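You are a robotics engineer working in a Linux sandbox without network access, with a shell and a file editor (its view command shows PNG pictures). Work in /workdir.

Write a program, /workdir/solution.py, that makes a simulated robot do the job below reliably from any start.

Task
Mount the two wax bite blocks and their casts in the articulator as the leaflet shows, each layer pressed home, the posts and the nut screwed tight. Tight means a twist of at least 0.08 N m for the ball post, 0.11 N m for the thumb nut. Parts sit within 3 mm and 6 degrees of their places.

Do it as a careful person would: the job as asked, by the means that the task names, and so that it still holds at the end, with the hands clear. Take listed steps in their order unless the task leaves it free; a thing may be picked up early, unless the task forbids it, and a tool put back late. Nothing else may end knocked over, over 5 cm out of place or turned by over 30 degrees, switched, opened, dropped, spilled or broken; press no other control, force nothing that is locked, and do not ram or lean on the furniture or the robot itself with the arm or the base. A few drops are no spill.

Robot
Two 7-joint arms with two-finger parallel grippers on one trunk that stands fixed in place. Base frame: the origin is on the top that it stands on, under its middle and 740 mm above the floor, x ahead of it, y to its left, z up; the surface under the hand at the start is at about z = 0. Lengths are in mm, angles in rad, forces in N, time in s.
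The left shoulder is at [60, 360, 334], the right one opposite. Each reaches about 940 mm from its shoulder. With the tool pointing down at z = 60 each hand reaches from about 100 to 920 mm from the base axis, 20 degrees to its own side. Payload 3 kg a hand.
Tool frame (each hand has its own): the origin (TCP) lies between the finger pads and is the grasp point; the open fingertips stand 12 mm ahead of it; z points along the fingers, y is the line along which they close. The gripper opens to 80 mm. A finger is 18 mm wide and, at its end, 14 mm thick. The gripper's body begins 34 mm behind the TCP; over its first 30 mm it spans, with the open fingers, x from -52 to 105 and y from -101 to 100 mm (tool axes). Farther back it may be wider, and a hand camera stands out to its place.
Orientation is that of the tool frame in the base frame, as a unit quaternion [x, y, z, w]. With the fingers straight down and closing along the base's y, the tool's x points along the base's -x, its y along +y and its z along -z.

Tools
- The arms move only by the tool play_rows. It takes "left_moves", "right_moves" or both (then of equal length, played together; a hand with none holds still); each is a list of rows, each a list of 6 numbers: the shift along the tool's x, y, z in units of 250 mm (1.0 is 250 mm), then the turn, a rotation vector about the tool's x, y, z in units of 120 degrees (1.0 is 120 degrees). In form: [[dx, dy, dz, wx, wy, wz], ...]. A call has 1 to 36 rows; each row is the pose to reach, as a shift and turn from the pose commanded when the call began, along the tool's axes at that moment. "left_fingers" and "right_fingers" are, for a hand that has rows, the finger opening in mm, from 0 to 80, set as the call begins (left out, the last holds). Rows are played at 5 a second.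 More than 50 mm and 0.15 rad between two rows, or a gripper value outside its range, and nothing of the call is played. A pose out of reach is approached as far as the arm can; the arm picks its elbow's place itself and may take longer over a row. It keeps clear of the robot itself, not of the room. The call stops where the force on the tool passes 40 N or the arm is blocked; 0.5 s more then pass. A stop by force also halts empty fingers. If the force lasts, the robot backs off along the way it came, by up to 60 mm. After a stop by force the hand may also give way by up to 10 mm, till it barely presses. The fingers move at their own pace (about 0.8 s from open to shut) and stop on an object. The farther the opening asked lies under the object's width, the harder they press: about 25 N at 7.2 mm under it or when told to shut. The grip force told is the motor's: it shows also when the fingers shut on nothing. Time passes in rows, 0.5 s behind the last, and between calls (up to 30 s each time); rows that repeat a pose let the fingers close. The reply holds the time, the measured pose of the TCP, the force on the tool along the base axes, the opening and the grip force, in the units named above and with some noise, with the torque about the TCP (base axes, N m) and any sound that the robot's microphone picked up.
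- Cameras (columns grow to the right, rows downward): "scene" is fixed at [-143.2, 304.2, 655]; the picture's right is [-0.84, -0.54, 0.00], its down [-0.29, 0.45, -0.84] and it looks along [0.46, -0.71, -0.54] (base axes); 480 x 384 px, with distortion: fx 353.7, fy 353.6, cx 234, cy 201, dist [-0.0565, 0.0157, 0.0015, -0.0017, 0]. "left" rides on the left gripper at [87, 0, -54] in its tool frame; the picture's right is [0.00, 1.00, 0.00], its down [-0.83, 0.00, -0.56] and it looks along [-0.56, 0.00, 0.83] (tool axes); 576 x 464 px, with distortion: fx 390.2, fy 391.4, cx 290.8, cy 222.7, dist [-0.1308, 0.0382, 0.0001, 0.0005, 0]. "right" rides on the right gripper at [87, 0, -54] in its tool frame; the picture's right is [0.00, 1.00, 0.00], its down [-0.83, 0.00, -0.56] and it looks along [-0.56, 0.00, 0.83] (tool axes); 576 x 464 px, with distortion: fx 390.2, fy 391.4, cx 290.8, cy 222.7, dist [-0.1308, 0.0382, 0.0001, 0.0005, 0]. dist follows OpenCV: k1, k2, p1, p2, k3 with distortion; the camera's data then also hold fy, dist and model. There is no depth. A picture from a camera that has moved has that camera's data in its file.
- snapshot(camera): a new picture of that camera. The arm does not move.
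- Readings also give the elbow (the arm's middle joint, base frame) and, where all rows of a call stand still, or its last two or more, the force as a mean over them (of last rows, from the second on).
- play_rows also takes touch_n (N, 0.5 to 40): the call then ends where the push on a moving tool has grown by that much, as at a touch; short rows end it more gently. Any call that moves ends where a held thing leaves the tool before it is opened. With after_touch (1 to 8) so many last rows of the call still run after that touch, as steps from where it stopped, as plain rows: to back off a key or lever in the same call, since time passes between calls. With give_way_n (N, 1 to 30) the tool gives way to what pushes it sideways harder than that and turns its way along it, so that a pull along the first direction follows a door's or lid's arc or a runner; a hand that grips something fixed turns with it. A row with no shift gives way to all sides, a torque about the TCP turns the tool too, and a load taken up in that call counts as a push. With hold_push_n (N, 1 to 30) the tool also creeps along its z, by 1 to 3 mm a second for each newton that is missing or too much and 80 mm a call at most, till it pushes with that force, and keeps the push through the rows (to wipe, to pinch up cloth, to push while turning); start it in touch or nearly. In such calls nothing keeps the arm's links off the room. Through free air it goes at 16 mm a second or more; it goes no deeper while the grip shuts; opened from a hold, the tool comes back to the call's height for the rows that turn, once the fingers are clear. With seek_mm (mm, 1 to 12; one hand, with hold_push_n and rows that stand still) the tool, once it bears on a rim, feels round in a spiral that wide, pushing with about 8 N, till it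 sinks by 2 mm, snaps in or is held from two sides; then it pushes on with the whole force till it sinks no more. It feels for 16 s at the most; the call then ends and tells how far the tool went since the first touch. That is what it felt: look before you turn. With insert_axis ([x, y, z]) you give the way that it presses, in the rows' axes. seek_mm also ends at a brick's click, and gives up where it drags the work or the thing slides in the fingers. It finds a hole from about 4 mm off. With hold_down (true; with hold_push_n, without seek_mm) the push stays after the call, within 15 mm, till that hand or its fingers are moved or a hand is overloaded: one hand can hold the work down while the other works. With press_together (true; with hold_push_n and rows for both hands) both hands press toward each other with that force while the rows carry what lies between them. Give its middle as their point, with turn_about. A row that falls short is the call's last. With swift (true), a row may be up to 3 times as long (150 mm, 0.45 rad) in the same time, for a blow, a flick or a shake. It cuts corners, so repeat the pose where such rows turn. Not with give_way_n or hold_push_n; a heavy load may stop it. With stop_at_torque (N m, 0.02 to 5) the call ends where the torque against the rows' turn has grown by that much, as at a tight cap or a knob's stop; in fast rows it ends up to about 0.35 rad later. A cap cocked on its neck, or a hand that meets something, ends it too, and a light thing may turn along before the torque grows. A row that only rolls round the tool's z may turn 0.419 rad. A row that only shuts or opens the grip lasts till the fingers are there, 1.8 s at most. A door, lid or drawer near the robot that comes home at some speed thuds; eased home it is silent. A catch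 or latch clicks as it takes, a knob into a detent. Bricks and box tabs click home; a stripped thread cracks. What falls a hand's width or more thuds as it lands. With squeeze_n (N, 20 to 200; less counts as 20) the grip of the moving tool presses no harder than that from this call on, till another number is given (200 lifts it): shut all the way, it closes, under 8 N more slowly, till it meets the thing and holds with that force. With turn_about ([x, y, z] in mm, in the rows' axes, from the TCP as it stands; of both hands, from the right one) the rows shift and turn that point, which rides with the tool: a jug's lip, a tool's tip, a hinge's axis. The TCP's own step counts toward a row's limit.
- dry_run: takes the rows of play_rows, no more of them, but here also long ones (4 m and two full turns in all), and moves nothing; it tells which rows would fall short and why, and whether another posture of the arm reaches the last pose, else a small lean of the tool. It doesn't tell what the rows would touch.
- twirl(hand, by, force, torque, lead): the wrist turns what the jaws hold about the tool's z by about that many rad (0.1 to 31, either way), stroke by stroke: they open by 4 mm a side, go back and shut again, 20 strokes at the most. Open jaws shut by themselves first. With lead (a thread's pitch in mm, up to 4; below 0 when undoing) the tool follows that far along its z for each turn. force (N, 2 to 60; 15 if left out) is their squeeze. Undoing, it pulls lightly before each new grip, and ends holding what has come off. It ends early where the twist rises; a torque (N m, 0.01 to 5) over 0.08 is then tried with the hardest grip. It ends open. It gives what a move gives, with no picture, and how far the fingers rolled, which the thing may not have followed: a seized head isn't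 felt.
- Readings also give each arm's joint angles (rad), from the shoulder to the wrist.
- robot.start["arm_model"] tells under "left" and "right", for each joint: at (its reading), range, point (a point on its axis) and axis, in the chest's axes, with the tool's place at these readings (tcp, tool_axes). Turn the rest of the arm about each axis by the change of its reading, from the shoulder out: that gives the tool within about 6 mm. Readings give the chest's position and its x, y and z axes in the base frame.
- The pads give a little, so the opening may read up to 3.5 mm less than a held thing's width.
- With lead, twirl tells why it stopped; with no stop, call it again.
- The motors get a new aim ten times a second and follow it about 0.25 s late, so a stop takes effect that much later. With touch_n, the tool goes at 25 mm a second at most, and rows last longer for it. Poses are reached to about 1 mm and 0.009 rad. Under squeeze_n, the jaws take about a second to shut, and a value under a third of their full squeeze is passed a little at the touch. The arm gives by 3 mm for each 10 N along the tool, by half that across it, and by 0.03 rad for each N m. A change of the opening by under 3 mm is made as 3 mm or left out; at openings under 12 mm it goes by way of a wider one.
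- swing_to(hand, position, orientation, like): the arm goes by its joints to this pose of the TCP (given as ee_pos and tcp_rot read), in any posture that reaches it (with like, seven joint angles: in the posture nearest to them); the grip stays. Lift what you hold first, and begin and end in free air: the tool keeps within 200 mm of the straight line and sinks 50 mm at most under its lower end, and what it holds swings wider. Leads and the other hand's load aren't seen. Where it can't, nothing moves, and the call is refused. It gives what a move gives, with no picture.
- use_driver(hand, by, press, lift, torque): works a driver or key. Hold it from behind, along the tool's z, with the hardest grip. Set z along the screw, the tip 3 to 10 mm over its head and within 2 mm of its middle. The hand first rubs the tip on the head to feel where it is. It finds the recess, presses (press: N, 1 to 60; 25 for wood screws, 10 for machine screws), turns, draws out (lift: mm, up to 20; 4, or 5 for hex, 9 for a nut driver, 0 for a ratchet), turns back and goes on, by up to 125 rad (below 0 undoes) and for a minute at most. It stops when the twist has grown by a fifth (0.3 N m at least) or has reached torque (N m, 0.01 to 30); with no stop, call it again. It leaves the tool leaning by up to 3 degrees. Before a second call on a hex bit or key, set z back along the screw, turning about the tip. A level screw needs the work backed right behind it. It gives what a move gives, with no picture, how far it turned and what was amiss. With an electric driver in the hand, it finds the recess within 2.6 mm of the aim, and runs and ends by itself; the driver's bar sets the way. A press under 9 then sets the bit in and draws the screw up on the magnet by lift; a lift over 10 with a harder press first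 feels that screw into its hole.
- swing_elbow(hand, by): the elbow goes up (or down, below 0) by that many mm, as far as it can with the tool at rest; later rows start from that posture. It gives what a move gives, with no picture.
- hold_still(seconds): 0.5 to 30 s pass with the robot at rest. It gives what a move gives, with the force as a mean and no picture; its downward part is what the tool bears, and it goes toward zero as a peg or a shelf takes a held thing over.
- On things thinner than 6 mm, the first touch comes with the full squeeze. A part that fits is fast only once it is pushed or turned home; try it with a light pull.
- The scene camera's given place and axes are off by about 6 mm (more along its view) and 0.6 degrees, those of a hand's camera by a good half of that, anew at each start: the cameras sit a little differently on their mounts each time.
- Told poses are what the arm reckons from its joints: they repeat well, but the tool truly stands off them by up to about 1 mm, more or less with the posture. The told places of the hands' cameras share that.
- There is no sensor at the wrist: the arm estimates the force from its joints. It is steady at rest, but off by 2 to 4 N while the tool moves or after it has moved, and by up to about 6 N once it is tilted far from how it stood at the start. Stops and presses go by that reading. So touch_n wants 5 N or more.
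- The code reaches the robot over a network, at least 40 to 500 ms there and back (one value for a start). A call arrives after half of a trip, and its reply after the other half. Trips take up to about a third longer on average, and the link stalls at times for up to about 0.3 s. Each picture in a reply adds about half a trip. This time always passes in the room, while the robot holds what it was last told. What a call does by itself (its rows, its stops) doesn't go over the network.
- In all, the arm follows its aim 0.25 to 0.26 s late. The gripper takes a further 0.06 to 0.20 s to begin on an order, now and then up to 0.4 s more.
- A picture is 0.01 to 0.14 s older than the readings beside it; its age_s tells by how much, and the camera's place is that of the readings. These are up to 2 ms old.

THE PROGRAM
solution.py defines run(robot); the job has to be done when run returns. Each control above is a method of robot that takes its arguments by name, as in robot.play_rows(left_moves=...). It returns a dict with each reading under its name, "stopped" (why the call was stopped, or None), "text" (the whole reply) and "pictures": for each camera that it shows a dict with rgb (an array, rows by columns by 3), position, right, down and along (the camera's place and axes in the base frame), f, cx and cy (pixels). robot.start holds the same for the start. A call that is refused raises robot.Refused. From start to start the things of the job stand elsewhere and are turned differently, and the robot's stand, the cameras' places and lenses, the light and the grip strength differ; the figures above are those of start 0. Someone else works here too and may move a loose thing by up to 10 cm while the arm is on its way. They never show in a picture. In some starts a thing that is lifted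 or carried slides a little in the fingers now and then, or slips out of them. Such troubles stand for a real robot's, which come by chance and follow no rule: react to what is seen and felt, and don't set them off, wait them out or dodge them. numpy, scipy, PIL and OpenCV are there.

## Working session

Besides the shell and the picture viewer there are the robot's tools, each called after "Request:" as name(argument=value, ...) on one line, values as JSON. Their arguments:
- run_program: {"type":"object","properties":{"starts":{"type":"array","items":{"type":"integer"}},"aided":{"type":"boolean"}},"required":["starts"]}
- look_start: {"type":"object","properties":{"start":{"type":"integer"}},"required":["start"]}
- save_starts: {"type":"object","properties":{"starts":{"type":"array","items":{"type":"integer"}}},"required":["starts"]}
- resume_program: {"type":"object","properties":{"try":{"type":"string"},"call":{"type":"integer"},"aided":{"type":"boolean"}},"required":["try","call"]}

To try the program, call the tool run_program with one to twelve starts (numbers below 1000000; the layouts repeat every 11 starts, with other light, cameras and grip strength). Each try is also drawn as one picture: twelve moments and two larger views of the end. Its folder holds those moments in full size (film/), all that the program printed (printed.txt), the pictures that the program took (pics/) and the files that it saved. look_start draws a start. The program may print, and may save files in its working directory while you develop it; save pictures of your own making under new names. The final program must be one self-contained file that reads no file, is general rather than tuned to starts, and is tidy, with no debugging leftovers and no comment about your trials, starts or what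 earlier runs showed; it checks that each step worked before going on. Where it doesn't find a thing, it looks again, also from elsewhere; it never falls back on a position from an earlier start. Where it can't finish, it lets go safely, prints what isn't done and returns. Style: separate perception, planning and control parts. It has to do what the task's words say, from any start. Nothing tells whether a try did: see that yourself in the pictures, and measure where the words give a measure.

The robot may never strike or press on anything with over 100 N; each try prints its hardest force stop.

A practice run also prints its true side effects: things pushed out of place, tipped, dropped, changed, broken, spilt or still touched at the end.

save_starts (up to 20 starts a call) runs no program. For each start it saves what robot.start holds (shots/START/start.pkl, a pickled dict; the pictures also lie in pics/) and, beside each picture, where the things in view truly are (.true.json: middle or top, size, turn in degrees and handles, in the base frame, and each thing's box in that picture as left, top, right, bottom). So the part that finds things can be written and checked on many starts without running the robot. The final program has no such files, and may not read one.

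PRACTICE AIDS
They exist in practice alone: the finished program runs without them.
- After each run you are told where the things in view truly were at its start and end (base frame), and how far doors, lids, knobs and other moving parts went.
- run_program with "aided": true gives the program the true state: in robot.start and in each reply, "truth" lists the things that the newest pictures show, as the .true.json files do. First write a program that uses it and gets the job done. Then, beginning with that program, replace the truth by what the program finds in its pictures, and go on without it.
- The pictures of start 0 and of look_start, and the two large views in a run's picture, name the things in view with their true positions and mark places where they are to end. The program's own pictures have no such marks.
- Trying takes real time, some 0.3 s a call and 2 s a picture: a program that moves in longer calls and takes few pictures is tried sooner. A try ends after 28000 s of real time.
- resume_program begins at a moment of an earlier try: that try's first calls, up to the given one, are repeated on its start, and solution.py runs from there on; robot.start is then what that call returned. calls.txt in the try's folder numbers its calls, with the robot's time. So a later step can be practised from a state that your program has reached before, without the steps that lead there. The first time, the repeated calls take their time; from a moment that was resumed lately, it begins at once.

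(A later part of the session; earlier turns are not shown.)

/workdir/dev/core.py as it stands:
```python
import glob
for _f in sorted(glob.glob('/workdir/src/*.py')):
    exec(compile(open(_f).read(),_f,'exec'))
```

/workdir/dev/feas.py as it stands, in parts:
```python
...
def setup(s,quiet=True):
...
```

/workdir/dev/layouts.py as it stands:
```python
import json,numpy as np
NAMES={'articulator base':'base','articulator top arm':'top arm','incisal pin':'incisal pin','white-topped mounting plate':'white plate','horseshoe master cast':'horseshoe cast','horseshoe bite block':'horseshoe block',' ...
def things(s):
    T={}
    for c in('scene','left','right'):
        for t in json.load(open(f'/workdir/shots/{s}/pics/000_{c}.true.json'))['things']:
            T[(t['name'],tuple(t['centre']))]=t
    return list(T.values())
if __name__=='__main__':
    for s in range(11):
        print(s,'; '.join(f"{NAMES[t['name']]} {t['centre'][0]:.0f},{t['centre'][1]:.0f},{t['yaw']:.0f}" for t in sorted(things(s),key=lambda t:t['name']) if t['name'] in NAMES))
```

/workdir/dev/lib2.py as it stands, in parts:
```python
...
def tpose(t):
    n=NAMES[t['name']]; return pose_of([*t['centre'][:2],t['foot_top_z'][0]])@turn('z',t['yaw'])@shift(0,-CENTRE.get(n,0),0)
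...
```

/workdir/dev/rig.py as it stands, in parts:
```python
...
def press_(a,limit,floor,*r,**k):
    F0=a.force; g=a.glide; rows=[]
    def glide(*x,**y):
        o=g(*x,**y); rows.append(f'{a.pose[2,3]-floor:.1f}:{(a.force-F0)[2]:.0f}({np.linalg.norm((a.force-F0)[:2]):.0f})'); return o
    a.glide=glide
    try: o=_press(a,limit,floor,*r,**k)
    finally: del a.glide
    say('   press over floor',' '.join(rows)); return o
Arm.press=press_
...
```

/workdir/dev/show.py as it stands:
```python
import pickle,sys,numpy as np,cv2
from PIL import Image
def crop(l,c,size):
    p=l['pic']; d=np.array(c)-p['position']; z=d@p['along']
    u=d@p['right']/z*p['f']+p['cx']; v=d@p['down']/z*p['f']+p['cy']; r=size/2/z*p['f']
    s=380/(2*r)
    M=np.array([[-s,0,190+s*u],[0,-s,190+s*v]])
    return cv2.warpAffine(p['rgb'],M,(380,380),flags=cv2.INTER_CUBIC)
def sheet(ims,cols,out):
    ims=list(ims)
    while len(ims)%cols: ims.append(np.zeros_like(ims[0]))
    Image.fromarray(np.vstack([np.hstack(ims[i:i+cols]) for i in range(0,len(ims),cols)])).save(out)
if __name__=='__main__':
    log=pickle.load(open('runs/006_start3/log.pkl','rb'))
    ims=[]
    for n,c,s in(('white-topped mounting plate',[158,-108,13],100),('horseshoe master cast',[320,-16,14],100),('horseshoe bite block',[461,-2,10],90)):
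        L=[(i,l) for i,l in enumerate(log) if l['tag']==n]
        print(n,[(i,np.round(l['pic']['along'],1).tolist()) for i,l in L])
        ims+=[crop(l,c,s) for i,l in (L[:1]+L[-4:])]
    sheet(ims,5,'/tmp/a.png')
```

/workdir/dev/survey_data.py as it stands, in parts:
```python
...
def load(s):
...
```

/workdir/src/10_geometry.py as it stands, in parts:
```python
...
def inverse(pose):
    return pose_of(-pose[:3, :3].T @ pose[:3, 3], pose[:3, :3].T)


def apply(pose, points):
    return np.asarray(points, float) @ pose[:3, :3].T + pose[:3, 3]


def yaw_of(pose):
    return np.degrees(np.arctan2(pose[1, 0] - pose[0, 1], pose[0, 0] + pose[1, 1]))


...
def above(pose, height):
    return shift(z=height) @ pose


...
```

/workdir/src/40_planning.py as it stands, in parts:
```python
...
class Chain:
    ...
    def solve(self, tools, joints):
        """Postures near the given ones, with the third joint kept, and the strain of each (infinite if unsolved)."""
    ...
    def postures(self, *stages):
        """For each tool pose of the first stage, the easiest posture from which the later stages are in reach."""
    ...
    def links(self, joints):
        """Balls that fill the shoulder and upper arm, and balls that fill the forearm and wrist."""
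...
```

```bash
cd /workdir; grep -h "off_seat \. \|TRUE\|heard" runs/032_start23/trace.txt | sed 's/  */ /g; s/TRUE.*| /TRUE /' | cut -c1-130
```

```text
[57 96s] ! heard: snap
[61 102s] off_seat . white-topped plate -> [ 0.3 0. -0.2 -0.3 1. ]
[61 102s] TRUE whip 1,0,-0 y0
[88 142s] ! heard: snap
[92 149s] off_seat . horseshoe cast -> [ 0. -0.5 0.9 0.2 0.8]
[92 149s] TRUE horc -0,-0,-0 y0
[116 189s] ! heard: snap
[120 195s] off_seat . horseshoe bite block -> [-0.6 -0.6 -1.1 0.1 1. ]
[120 195s] TRUE horb 0,-0,-0 y1
[162 271s] ! heard: snap, pop
[163 272s] ! heard: snap
[166 276s] off_seat . palate bite block -> [-0.1 -0.3 2.1 0. 1.1]
[170 283s] off_seat . palate bite block -> [ 0.1 0.2 1.9 -0.2 0.4]
[189 308s] off_seat . palate bite block -> [ 0.4 -0.1 1.8 0.6 1. ]
[189 308s] TRUE palb 0,-0,-0 y0
[212 346s] ! heard: snap
[216 351s] off_seat . keyed cast -> [-0.1 -0.1 0.8 0.2 0. ]
[216 351s] TRUE keyc -0,-0,1 y0
[243 393s] ! heard: snap
[247 400s] off_seat . blue-topped plate -> [-0.5 0. 0.5 -0. 0.4]
[247 400s] TRUE blup -0,-0,-1 y0
[277 449s] off_seat . first ball post -> [ 0.3 0.1 3.2 -2.7 0.6]
[282 455s] off_seat . first ball post -> [0.4 0.3 3.3 0.1 0.3]
[324 642s] off_seat . first ball post -> [0.5 0.2 0.3 0.2 0.2]
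[324 642s] TRUE posp 0,-0,-0
[353 693s] off_seat . second ball post -> [ 0.1 -0. 3.3 41.3 0.4]
[358 700s] off_seat . second ball post -> [ 0.2 0.4 3.6 -0.3 0.2]
[398 879s] off_seat . second ball post -> [-0. 0.6 1.3 -0.5 0.3]
[398 879s] TRUE posp 0,-1,-0
[425 931s] ! heard: snap
[429 937s] off_seat . incisal table -> [ 0.1 0.2 0.2 129.3 0.4]
[429 937s] TRUE inct 0,-0,0
[461 987s] ! heard: pop, pop, pop
[462 988s] ! heard: snap, snap, snap
[465 993s] off_seat . top arm -> [-0.2 -0.2 -0.3 0.2 0.2]
[469 998s] off_seat . top arm -> [-0. 0.5 0.3 0. 0.2]
[482 1016s] ! heard: pop
[484 1019s] off_seat . top arm -> [-0.4 0.2 0.3 -0.4 0.3]
[484 1019s] TRUE topa -1,-1,-0 y-1
[510 1066s] off_seat . thumb nut -> [ 1. 0.1 7. -90. 0.5]
[513 1073s] off_seat . thumb nut -> [ 0.6 -0.8 6.5 0.3 1.3]
[567 1359s] off_seat . thumb nut -> [-0.4 -0.5 0.4 -0.7 1.3]
[567 1359s] TRUE thun 1,0,-0
[644 1495s] off_seat . incisal pin -> [ -1.5 -1.5 -0.8 -169.3 3.9]
[644 1495s] TRUE incp 0,-1,0 t4
```

```bash
cd /workdir; for r in 032_start27 032_start23; do echo == $r; grep -h "=====\|heard\|press over\|lower " runs/$r/trace.txt | sed 's/  */ /g; s/press over floor//; s/lower \[.*\] ->/lower/' | awk '{ if (length($0)>170) print substr($0,1,14) "..." substr($0,length($0)-150); else print }' | sed -n '1,/first ball/p;/incisal table/,/thumb nut/p'; done
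```

```text
== 032_start27
[29 37s] ===== white-topped plate
[56 96s] ! heard: snap
[56 96s]  8.1:1(1) 6.9:1(1) 5.5:1(1) 4.2:0(1) 4.1:2(2) 3.8:5(2) 3.7:8(2) 3.7:9(1) 4.1:12(1) 4.0:14(2) 2.7:14(3)
[57 98s] lower -0.31
[60 103s] ===== horseshoe cast
[83 137s] ! heard: snap
[83 137s]  8.1:1(1) 7.2:2(1) 5.6:1(2) 5.4:2(2) 5.2:5(1) 5.1:6(1) 4.6:8(1) 3.5:10(2)
[84 138s] lower 0.48
[87 143s] ===== horseshoe bite block
[109 178s] ! heard: snap
[109 178s]  7.6:-0(1) 6.7:-0(1) 5.4:1(1) 4.5:1(1) 4.0:1(2) 2.8:2(3)
[110 179s] lower -0.17
[113 184s] ===== palate bite block
[132 213s] ! heard: snap
[132 213s]  7.8:0(0) 6.7:1(0) 5.7:2(0) 4.8:4(1)
[133 214s] lower 1.82
[136 219s] ===== keyed cast
[158 254s] ! heard: snap
[158 254s]  8.5:0(0) 7.6:1(1) 6.1:1(1) 5.0:1(1) 4.5:4(2) 3.6:3(1)
[159 255s] lower 0.56
[162 260s] ===== blue-topped plate
[192 309s] ! heard: snap
[192 309s]  7.9:0(1) 6.8:1(2) 5.2:-1(0) 4.1:-0(1) 3.9:3(1) 3.9:5(2) 3.8:7(1) 3.8:9(2) 3.8:11(3) 3.7:14(1) 3.7:16(1) 3.6:18(1) 2.5:18(1)
[193 311s] lower -0.48
[196 316s] ===== first ball post
[335 778s] ===== incisal table
[364 841s] ! heard: snap
[364 841s]  7.9:0(1) 6.7:0(0) 5.8:-0(0) 5.0:-0(1) 4.8:2(1) 4.7:5(1) 4.6:7(1) 4.6:10(1) 4.2:15(4) 3.0:16(3)
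[365 843s] lower -0.05
[368 848s] ===== top arm
[396 896s]  7.4:0(1) 6.8:0(1) 5.3:1(1) 3.9:0(1) 3.2:1(1) 1.5:0(0) 0.0:1(1) -0.7:1(1)
[400 901s] ! heard: pop
[400 901s]  6.4:3(1) 6.3:4(1) 6.2:7(1)
[401 903s] lower 3.22
[426 939s]  14... 12.3:-1(0) 10.9:-2(1) 10.6:2(2) 10.6:5(4) 10.6:6(2) 10.6:10(3) 10.6:12(2) 10.5:16(3) 10.5:17(1) 10.5:20(1) 10.5:22(2) 10.5:26(1) 10.5:28(1) 10.5:31(2)
[428 942s] ===== thumb nut
== 032_start23
[29 36s] ===== white-topped plate
[57 96s] ! heard: snap
[57 96s]  7.6:-0(0) 6.1:-1(1) 5.0:-1(1) 4.6:0(1) 4.5:3(0) 4.2:5(2) 4.1:7(3) 4.0:13(5) 4.0:14(3) 3.9:14(1) 3.8:16(1) 2.7:16(2)
[58 97s] lower -0.25
[61 102s] ===== horseshoe cast
[88 142s] ! heard: snap
[88 142s]  7.8:0(1) 6.3:0(1) 5.0:-0(1) 4.5:2(4) 4.5:3(2) 4.3:8(4) 4.2:10(5) 4.2:12(3) 4.0:12(1) 3.7:14(1) 3.7:16(0) 3.2:17(1)
[89 144s] lower 0.18
[92 149s] ===== horseshoe bite block
[116 189s] ! heard: snap
[116 189s]  7.5:1(0) 6.4:1(0) 5.3:1(0) 4.1:1(1) 3.0:1(1) 2.5:3(3)
[117 190s] lower -0.48
[120 195s] ===== palate bite block
[141 228s] ===== palate bite block
[162 271s] ! heard: snap, pop
[162 271s]  8.1:0(2) 7.3:1(1) 6.3:3(1) 5.6:4(2)
[163 272s] ! heard: snap
[163 272s] lower 2.60
[187 305s]  15... 11.9:-1(1) 10.9:0(1) 10.8:4(0) 10.8:6(2) 10.7:11(4) 10.7:12(2) 10.6:16(3) 10.6:18(2) 10.5:21(0) 10.4:23(1) 10.3:24(1) 10.3:27(2) 10.2:30(1) 10.2:33(2)
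[189 308s] ===== keyed cast
[212 346s] ! heard: snap
[212 346s]  8.1:0(0) 6.9:0(0) 5.8:1(0) 4.8:2(0) 3.9:1(1)
[213 347s] lower 0.90
[216 351s] ===== blue-topped plate
[243 393s] ! heard: snap
[243 393s]  7.3:-0(0) 5.9:0(2) 5.7:0(1) 5.0:4(1) 4.9:7(4) 4.8:8(3) 4.8:10(2) 4.8:11(1) 4.7:12(1) 3.2:14(3)
[244 395s] lower 0.21
[247 400s] ===== first ball post
[398 879s] ===== incisal table
[425 931s] ! heard: snap
[425 931s]  7.5:-0(1) 6.6:1(2) 5.7:0(2) 4.8:2(4) 4.4:8(3) 4.3:12(2) 4.2:17(2) 3.0:18(1)
[426 932s] lower -0.04
[429 937s] ===== top arm
[455 980s]  7.6:1(1) 6.1:0(1) 5.3:1(1) 3.9:0(1) 3.1:0(1) 1.9:0(1) -0.1:1(1)
[461 987s] ! heard: pop, pop, pop
[461 987s]  5.8:0(1) 5.7:1(1) 5.5:4(1) 5.3:6(1) 5.3:9(2)
[462 988s] ! heard: snap, snap, snap
[462 988s] lower 2.31
[482 1016s] ! heard: pop
[482 1016s]  15.4:0(0) 13.9:-0(0) 12.3:0(0) 10.4:-0(0) 10.3:2(0) 10.2:7(2) 10.2:9(3) 10.2:12(2) 10.2:14(2) 10.2:18(1) 10.2:20(2) 10.2:24(1)
[484 1019s] ===== thumb nut
```

```bash
cd /workdir; grep -c "pop" runs/0[12]*/printed.txt | grep -v ":0"; grep -h -B3 -A3 "pop" runs/0[12]*/printed.txt | cut -c1-170 | head -90
```

```text
(no output)
```

```bash
cd /workdir; cat runs/032_start23/printed.txt | tail -3 | cut -c1-400; cat > /tmp/d.py <<'E'
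import sys; sys.path.insert(0,'/workdir/dev')
from lib2 import *
def kind(lofts):
    for k,m in MESHES.items():
        if len(m.lofts)==len(lofts) and m.lofts[0].shape==lofts[0].shape and np.allclose(m.lofts[0],lofts[0]): return k
    return 'base'
for r in('032_start23','032_start27'):
    L=pickle.load(open(f'runs/{r}/log.pkl','rb')); print(r)
    for l in L:
        for who,lofts,g,p,s,_ in l['fits']:
            k=kind(lofts)
            if k not in('post','incisal pin'): continue
            ts=[t for t in l['truth'] if NAMES.get(t['name'])==k]
            if not ts: continue
            h=58 if k=='post' else 63.5
            t=min(ts,key=lambda t:np.linalg.norm(np.array(t['centre'])-apply(p,(0,0,h))))
            print(l['n'],who,k,f'{s:.2f}','fit-true',apply(p,(0,0,h))-t['centre'],'guess-true',apply(g,(0,0,h))-t['centre'],'axis',np.degrees(p[:2,2]),'tilt',t['tilt'],t['foot_top_z'],t['size'] if 'size' in t else '')
print(t)
E
python /tmp/d.py
```

```text
Trying again: the left arm cannot get there.
The articulator is assembled.
1498s 11 snaps 5 pops whip -0,-0,0 y0 | horc -0,-0,0 y0 | horb 1,-0,-1 y0 | palb 1,-0,0 y-1 | keyc 1,0,-0 y-1 t1 | blup 1,0,-0 y-1 t1 | posp 1,-0,0 | posp 1,0,0 | inct 0,-0,0 | topa 2,1,-0 y1 t1 | thun 1,0,-0 t1 | incp 0,-1,0 t4
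032_start23
253 locate post 0.80 fit-true [ 0.9 -0.8  0. ] guess-true [-0.5  0.3 -1.6] axis [ 0.2 -0.3] tilt 0 [6.0, 122.0] [18.0, 18.0, 116.0]
261 measure_held post 0.86 fit-true [ 0.4 -0.7  0.8] guess-true [-0.4  0.8 -0.1] axis [ 0.8 -0.5] tilt 1 [31.0, 147.0] [18.0, 18.0, 116.0]
277 locate post 0.81 fit-true [ 0.1 -0.3  0.6] guess-true [ 0.9 -1.   0.8] axis [ 0.1 -0.3] tilt 0 [16.0, 132.0] [18.0, 18.0, 116.0]
282 locate post 0.82 fit-true [ 0.  -0.4  0.2] guess-true [-0.3  0.5  0.5] axis [0.2 0.1] tilt 0 [16.0, 132.0] [18.0, 18.0, 116.0]
324 locate post 0.81 fit-true [-0.5 -0.2  0. ] guess-true [0.  0.6 3.2] axis [ 0.2 -0. ] tilt 0 [13.0, 129.0] [18.0, 18.0, 116.0]
329 locate post 0.77 fit-true [-0.6 -0.2 -1.3] guess-true [-0.8 -1.4 -1.9] axis [-0.2  0.2] tilt 0 [6.0, 122.0] [18.0, 18.0, 116.0]
339 measure_held post 0.68 fit-true [ 0.7 -0.7  0.9] guess-true [ 2.2 -0.5 -1.2] axis [-0.6  0.5] tilt 1 [32.0, 148.0] [18.0, 18.0, 116.0]
353 locate post 0.71 fit-true [ 1.3 -0.5 -0. ] guess-true [ 0.6 -0.2  0.6] axis [0.  0.1] tilt 0 [16.0, 132.0] [18.0, 18.0, 116.0]
358 locate post 0.76 fit-true [ 0.6 -0.7  0.3] guess-true [ 1.  -0.2 -0.4] axis [-0.1  0.4] tilt 0 [16.0, 132.0] [18.0, 18.0, 116.0]
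398 locate post 0.76 fit-true [ 0.5 -0.2  1.1] guess-true [ 0.6 -1.7  3.3] axis [0.1 0.6] tilt 0 [13.0, 129.0] [18.0, 18.0, 116.0]
571 locate incisal pin 0.89 fit-true [ 0.9 -1.  -0.9] guess-true [ 0.1 -0.3 -1. ] axis [-3.2 -1.8] tilt 3 [6.0, 133.0] [14.0, 14.0, 127.0]
582 measure_held incisal pin 0.92 fit-true [-0.1  0.1 -0. ] guess-true [-0.2 -1.7 -1.9] axis [-0.3  2. ] tilt 1 [57.0, 184.0] [14.0, 14.0, 127.0]
611 locate incisal pin 0.89 fit-true [ 1.3 -0.7 -0.4] guess-true [ 0.5 -0.7 -0.8] axis [ 3.2 -5.8] tilt 7 [5.0, 133.0] [14.0, 14.0, 127.0]
621 measure_held incisal pin 0.78 fit-true [-0.   0.4  1. ] guess-true [ 0.6 -2.2 -0. ] axis [-0.6  1.3] tilt 0 [146.0, 273.0] [14.0, 14.0, 127.0]
644 locate incisal pin 0.86 fit-true [ 1.  -2.8 -0.9] guess-true [ 1.6 -1.6  0.1] axis [ 0.8 -2.3] tilt 4 [26.0, 153.0] [14.0, 14.0, 127.0]
032_start27
202 locate post 0.80 fit-true [-0.4  0.9  0.2] guess-true [-1.2 -0.8 -1.2] axis [-0.4  0.1] tilt 0 [6.0, 122.0] [18.0, 18.0, 116.0]
212 measure_held post 0.82 fit-true [0.2 0.7 1. ] guess-true [0.2 1.6 0.3] axis [ 0.8 -0.2] tilt 1 [31.0, 147.0] [18.0, 18.0, 116.0]
227 locate post 0.83 fit-true [ 0.  -0.1  0.6] guess-true [ 0.3 -1.3  0.8] axis [ 0.1 -0.1] tilt 0 [16.0, 132.0] [18.0, 18.0, 116.0]
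233 locate post 0.73 fit-true [-0.5 -1.   0.5] guess-true [0.3 0.4 0.3] axis [0.2 0.1] tilt 0 [16.0, 132.0] [18.0, 18.0, 116.0]
261 locate post 0.80 fit-true [-1.  -0.2 -0.1] guess-true [-0.5 -0.   3.5] axis [ 0. -0.] tilt 0 [13.0, 129.0] [18.0, 18.0, 116.0]
266 locate post 0.73 fit-true [-0.8  0.8 -0.8] guess-true [-1.3 -1.6 -1.4] axis [-0.2  0.1] tilt 0 [6.0, 122.0] [18.0, 18.0, 116.0]
276 measure_held post 0.59 fit-true [-1.2 -0.2  1.5] guess-true [ 0.7  0.4 -1. ] axis [ 0.  -0.3] tilt 1 [31.0, 147.0] [18.0, 18.0, 116.0]
290 locate post 0.57 fit-true [-0.1 -0.1 -0.3] guess-true [-1.3 -0.7  1.8] axis [0.4 0.1] tilt 0 [16.0, 132.0] [18.0, 18.0, 116.0]
295 locate post 0.68 fit-true [-0.5  0.1  0.5] guess-true [ 0.2  0.1 -0.6] axis [0.  0.2] tilt 0 [16.0, 132.0] [18.0, 18.0, 116.0]
335 locate post 0.76 fit-true [0.1 0.7 0.5] guess-true [-0.5 -0.9  3.5] axis [0.  0.1] tilt 0 [13.0, 129.0] [18.0, 18.0, 116.0]
513 locate incisal pin 0.87 fit-true [-1.   0.1 -0.5] guess-true [-1.2 -1.2 -0.5] axis [-3.1 -1. ] tilt 3 [6.0, 133.0] [14.0, 14.0, 127.0]
522 measure_held incisal pin 0.77 fit-true [ 1.4 -2.3  0.8] guess-true [ 0.6  0.  -1.2] axis [0.3 0.6] tilt 1 [145.0, 272.0] [14.0, 14.0, 127.0]
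{'name': 'incisal pin', 'centre': [239.0, -144.0, 209.0], 'size': [14.0, 14.0, 127.0], 'yaw': 110.0, 'tilt': 1, 'foot_top_z': [145.0, 272.0]}
```

```bash
cd /workdir; cat > /tmp/d.py <<'E'
import sys; sys.path.insert(0,'/workdir/dev')
from lib2 import *
from show import sheet
L=pickle.load(open(f'runs/032_start23/log.pkl','rb')); M=pickle.load(open(f'runs/032_start27/log.pkl','rb'))
g=lambda L,n:[l for l in L if l['n']==n][0]['pic']['rgb'][...,:3]
sheet([g(L,621),g(L,644),g(M,522),g(M,543)],2,'/tmp/a.png')
E
python /tmp/d.py
```

```text
(no output)
```

View /tmp/a.png

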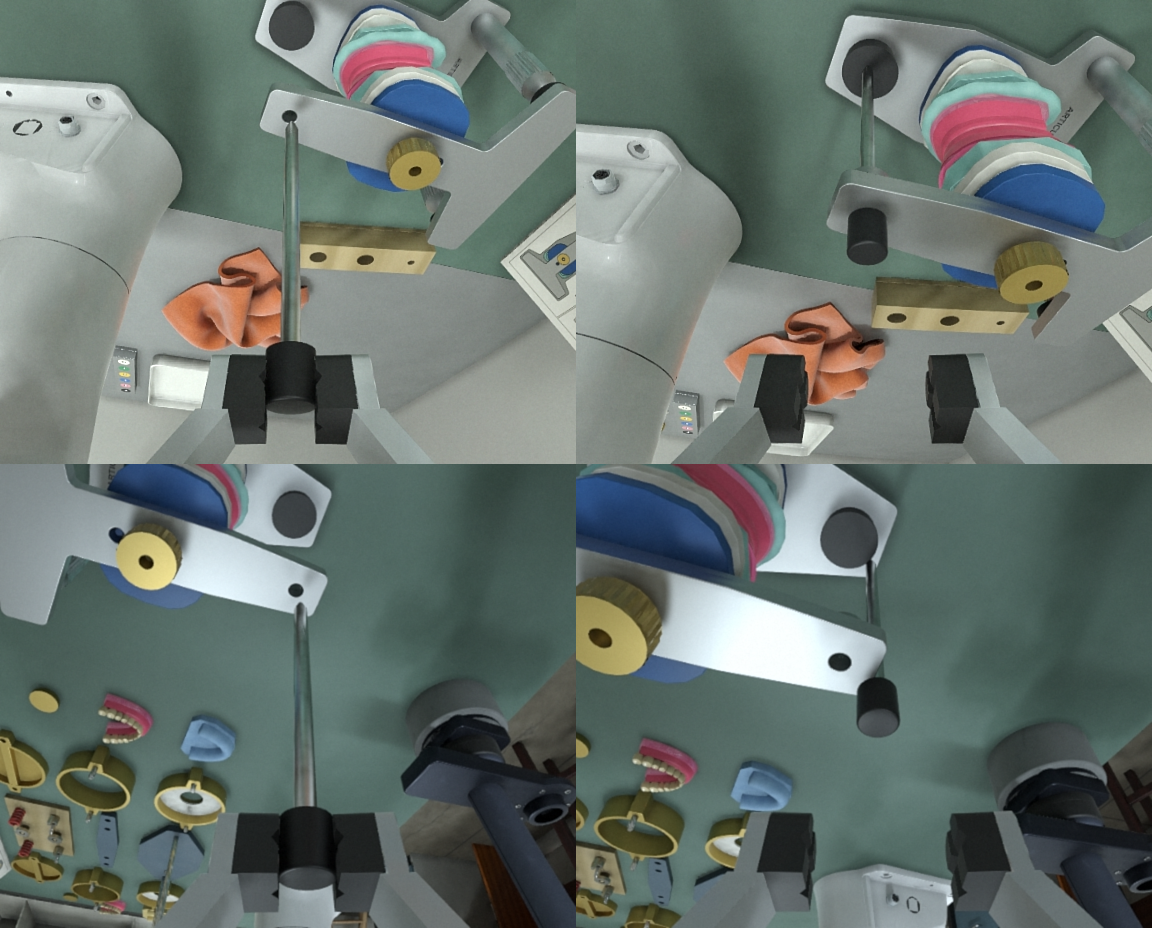

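```bash
cd /workdir; cat > /tmp/d.py <<'E'
import sys; sys.path.insert(0,'/workdir/dev')
from lib2 import *
for k in (9,10,11,12):
    s=pickle.load(open(f'runs/032_start27/state{k}.pkl','rb')); print(k,np.linalg.svd(s['things']['articulator base'][:3,:3])[1].tolist())
def kind(lofts):
    for k,m in MESHES.items():
        if len(m.lofts)==len(lofts) and m.lofts[0].shape==lofts[0].shape and np.allclose(m.lofts[0],lofts[0]): return k
    return 'base'
D={}
for r in('032_start22','032_start23','032_start24','032_start27'):
    L=pickle.load(open(f'runs/{r}/log.pkl','rb'))
    for l in L:
        for who,lofts,g,p,s,_ in l['fits']:
            k=kind(lofts)
            if k in('post','incisal pin') or who=='camera_correction': continue
            ts=[t for t in l['truth'] if NAMES.get(t['name'])==k]
            if not ts or ts[0]['tilt']>2: continue
            t=ts[0]; T=tpose(t); d=inverse(T)@p
            if k=='base': d[2,3]=p[2,3]
            D.setdefault((k,who,'low' if t['foot_top_z'][0]<3 else 'high'),[]).append(np.r_[d[:3,3],yaw_of(d) if k not in ROUND else 0,s]); D[k]=t['size'],t['foot_top_z']
for k,v in sorted(D.items(),key=str):
    if isinstance(k,str): print(k,v,np.ptp(MESHES[k].points,axis=0))
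    else: print(k,len(v),np.mean(v,0),np.std(v,0))
E
python /tmp/d.py
```

```text
9 [1.0000030697448965, 0.999999914943635, 0.999998325001808]
10 [1.00024867009195, 0.999993117176112, 0.9998643372938554]
11 [1.0203424236108185, 0.9994440410896553, 0.989070833399006]
12 [1.0000000000000002, 1.0, 1.0]
base ([132.0, 170.0, 23.0], [0.0, 23.0]) [132. 170.  19.]
blue plate ([70.0, 58.0, 37.0], [108.0, 145.0]) [69.8 58.  37. ]
horseshoe block ([65.0, 51.0, 21.0], [54.0, 74.0]) [65.5 52.9 19.3]
horseshoe cast ([72.0, 70.0, 28.0], [33.0, 61.0]) [72.6 68.4 26.4]
incisal table ([32.0, 32.0, 13.0], [13.0, 26.0]) [32.1 32.1 13. ]
keyed cast ([66.0, 59.0, 26.0], [88.0, 114.0]) [66.  58.9 26.3]
palate block ([65.0, 51.0, 21.0], [74.0, 95.0]) [65.5 52.9 18.4]
thumb nut ([26.0, 26.0, 15.0], [136.0, 151.0]) [26.3 26.3 14.9]
top arm ([124.0, 157.0, 17.0], [119.0, 137.0]) [124.  157.   17.1]
white plate ([70.0, 58.0, 25.0], [13.0, 38.0]) [69.8 58.  25. ]
('base', 'locate', 'low') 2 [ 0.3 -1.3 -0.   0.   0.9] [0.  0.1 0.1 0.2 0. ]
('base', 'locate_articulator', 'low') 72 [ 0.5  0.1  0.1 -0.   0.7] [1.  0.7 0.5 0.3 0.1]
('blue plate', 'locate', 'high') 2 [0.4 0.2 0.7 0.1 0.8] [0.5 0.  0.1 0.  0. ]
('blue plate', 'locate', 'low') 2 [-0.1 -0.   0.3  0.2  0.9] [0.3 0.3 0.  0.2 0. ]
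('blue plate', 'measure_held', 'high') 2 [ 0.3 -0.2  0.5  0.5  0.8] [0.7 0.5 0.2 0.3 0. ]
('horseshoe block', 'locate', 'high') 3 [-0.2  0.4 -0.4 -0.2  0.6] [0.4 0.5 0.9 0.4 0. ]
('horseshoe block', 'locate', 'low') 3 [-0.6  0.5  0.1 -0.5  0.6] [0.6 0.7 0.7 0.1 0. ]
('horseshoe block', 'measure_held', 'high') 3 [-0.7  0.5  0.4 -0.1  0.6] [0.4 0.5 0.4 0.3 0. ]
('horseshoe cast', 'locate', 'high') 3 [ 0.5  0.1  0.7 -0.2  0.5] [0.6 0.8 0.6 0.5 0. ]
('horseshoe cast', 'locate', 'low') 19 [ 0.1 -0.4  0.6 -0.3  0.5] [0.3 0.3 0.3 0.3 0. ]
('horseshoe cast', 'measure_held', 'high') 19 [ 0.1 -0.4  0.8  0.1  0.5] [0.3 0.3 0.3 0.4 0. ]
('incisal table', 'locate', 'high') 2 [-0.4 -1.   0.3  0.   0.9] [0.2 0.8 0.1 0.  0.1]
('incisal table', 'locate', 'low') 3 [ 0.6 -0.2  0.7  0.   0.8] [0.3 0.7 0.2 0.  0. ]
('incisal table', 'measure_held', 'high') 3 [-0.2 -0.5  0.8  0.   0.8] [0.5 0.6 0.3 0.  0.1]
('keyed cast', 'locate', 'high') 2 [ 0.6 -0.  -0.3  0.3  0.8] [0.8 0.6 0.1 0.1 0. ]
('keyed cast', 'locate', 'low') 3 [ 0.1 -0.5 -0.  -0.2  0.9] [0.7 0.7 0.3 0.1 0. ]
('keyed cast', 'measure_held', 'high') 3 [ 0.1 -0.1 -0.2 -0.2  0.8] [0.6 0.7 0.5 0.2 0. ]
('palate block', 'locate', 'high') 4 [0.4 0.5 1.5 0.2 0.6] [0.4 0.4 0.5 0.3 0.1]
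('palate block', 'locate', 'low') 3 [16.  20.5  0.3 -2.5  0.4] [20.9 27.7  0.9  4.5  0.2]
('palate block', 'measure_held', 'high') 2 [-0.2  0.6  2.   0.   0.6] [0.3 0.2 0.4 0.1 0. ]
('thumb nut', 'locate', 'high') 6 [ 0.8 -0.2  1.   0.   0.9] [0.5 0.3 0.4 0.  0. ]
('thumb nut', 'locate', 'low') 2 [-0.6 -0.3  0.6  0.   1. ] [0.1 0.2 0.  0.  0. ]
('thumb nut', 'measure_held', 'high') 2 [0.7 0.1 1.2 0.  0.9] [0.6 0.1 0.2 0.  0.1]
('top arm', 'locate', 'high') 8 [ 0.5  0.2  0.2 -0.   0.8] [1.1 0.7 0.6 0.3 0.1]
('top arm', 'locate', 'low') 3 [-0.5 -0.7 -0.4  0.1  1. ] [0.7 0.6 0.3 0.  0. ]
('top arm', 'measure_held', 'high') 3 [ 1.  -0.4  0.5  0.1  0.9] [0.1 0.7 0.8 0.4 0. ]
('white plate', 'locate', 'high') 3 [ 0.4 -0.2 -0.3 -0.2  0.7] [0.7 0.8 0.2 0.2 0. ]
('white plate', 'locate', 'low') 6 [ 0.3 -0.7  0.1 -0.   0.8] [0.8 0.6 0.3 0.4 0.1]
('white plate', 'measure_held', 'high') 3 [ 0.1 -0.4  0.2 -0.1  0.6] [0.6 0.6 0.4 0.1 0. ]
```

```bash
cd /workdir; cat > /tmp/d.py <<'E'
import sys; sys.path.insert(0,'/workdir/dev')
from why import *
import re
pl,W=setup(11); col=np.c_[np.linspace((60,-360,0),(60,-360,334),24),np.zeros(24)]
core_=sys.modules.get('core'); 
def gap(boxes,T):
    local=apply(inverse(T),col[:,:3]); b=np.maximum(boxes[:,0]-local[:,None],local[:,None]-boxes[:,1]); return np.linalg.norm(np.maximum(b,0),axis=2).min()
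R=[]
for s in(0,11,22,33):
    for d in pickle.load(open(f'runs/033_start{s}/dry.pkl','rb')):
        t=d['text']; ok='fall short' not in t; m=re.search(r'fall short: row ([\d, ]+)\(',t)
        end_ok=ok or '10' not in m.group(1); 
        if s==11 or 'stretched' in t or 'at its end' in t: continue
        if not end_ok and 'another posture' in t: continue
        ch=pl.chains[d['side']]; q,c=ch.postures(*(above(d['T'],z) for z in(50,25,0)))
        if not np.isfinite(c[0]): continue
        low=ch.solve(d['T'],q)[0][0]; L=ch.links(low)[1]
        R.append((s,end_ok,ok,*[gap(HAND_BOXES[i:i+1],d['T']) for i in range(12)],*(cdist(L[-5:,:3],col[:,:3]).min(1)-50)))
R=np.array(R); ok=R[:,1]>0
print(len(R),ok.sum()); print('min over reachable',R[ok,3:].min(0)); print('min over fully ok',R[R[:,2]>0,3:].min(0))
lim=R[ok,3:].min(0); bad=R[~ok]; m=(bad[:,3:]-lim).min(1); print('unexplained',(m>=0).sum(),'of',len(bad)); print(np.c_[bad[m>=0,0],m[m>=0],(bad[m>=0,3:]-lim).argmin(1)][:30].T)
E
python /tmp/d.py
```

```text
498 303
min over reachable [ 99.   97.6 103.5 100.8 138.4 118.   90.   89.6 105.5 108.5 109.8 124.9 110.5 148.6  66.1 121.3 127.3]
min over fully ok [106.2 109.2 114.2 102.1 138.4 118.   90.   89.6 118.4 127.4 109.8 140.2 127.4 148.6  82.7 127.7 134.7]
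unexplained 23 of 195
[[ 0.   0.   0.   0.   0.  22.  22.  22.  22.  22.  22.  22.  22.  22.  22.  22.  33.  33.  33.  33.  33.  33.  33. ]
 [ 1.3  0.   1.3  0.   1.3  0.   0.   0.   0.   3.7  0.   0.   0.   0.  16.7 34.3  0.   0.   0.   0.   0.  11.5 29.7]
 [ 3.   3.   3.   3.   3.   6.   4.   6.   4.   6.   6.   4.   6.   7.  13.  13.   6.   6.   6.   6.   6.  13.  13. ]]
```

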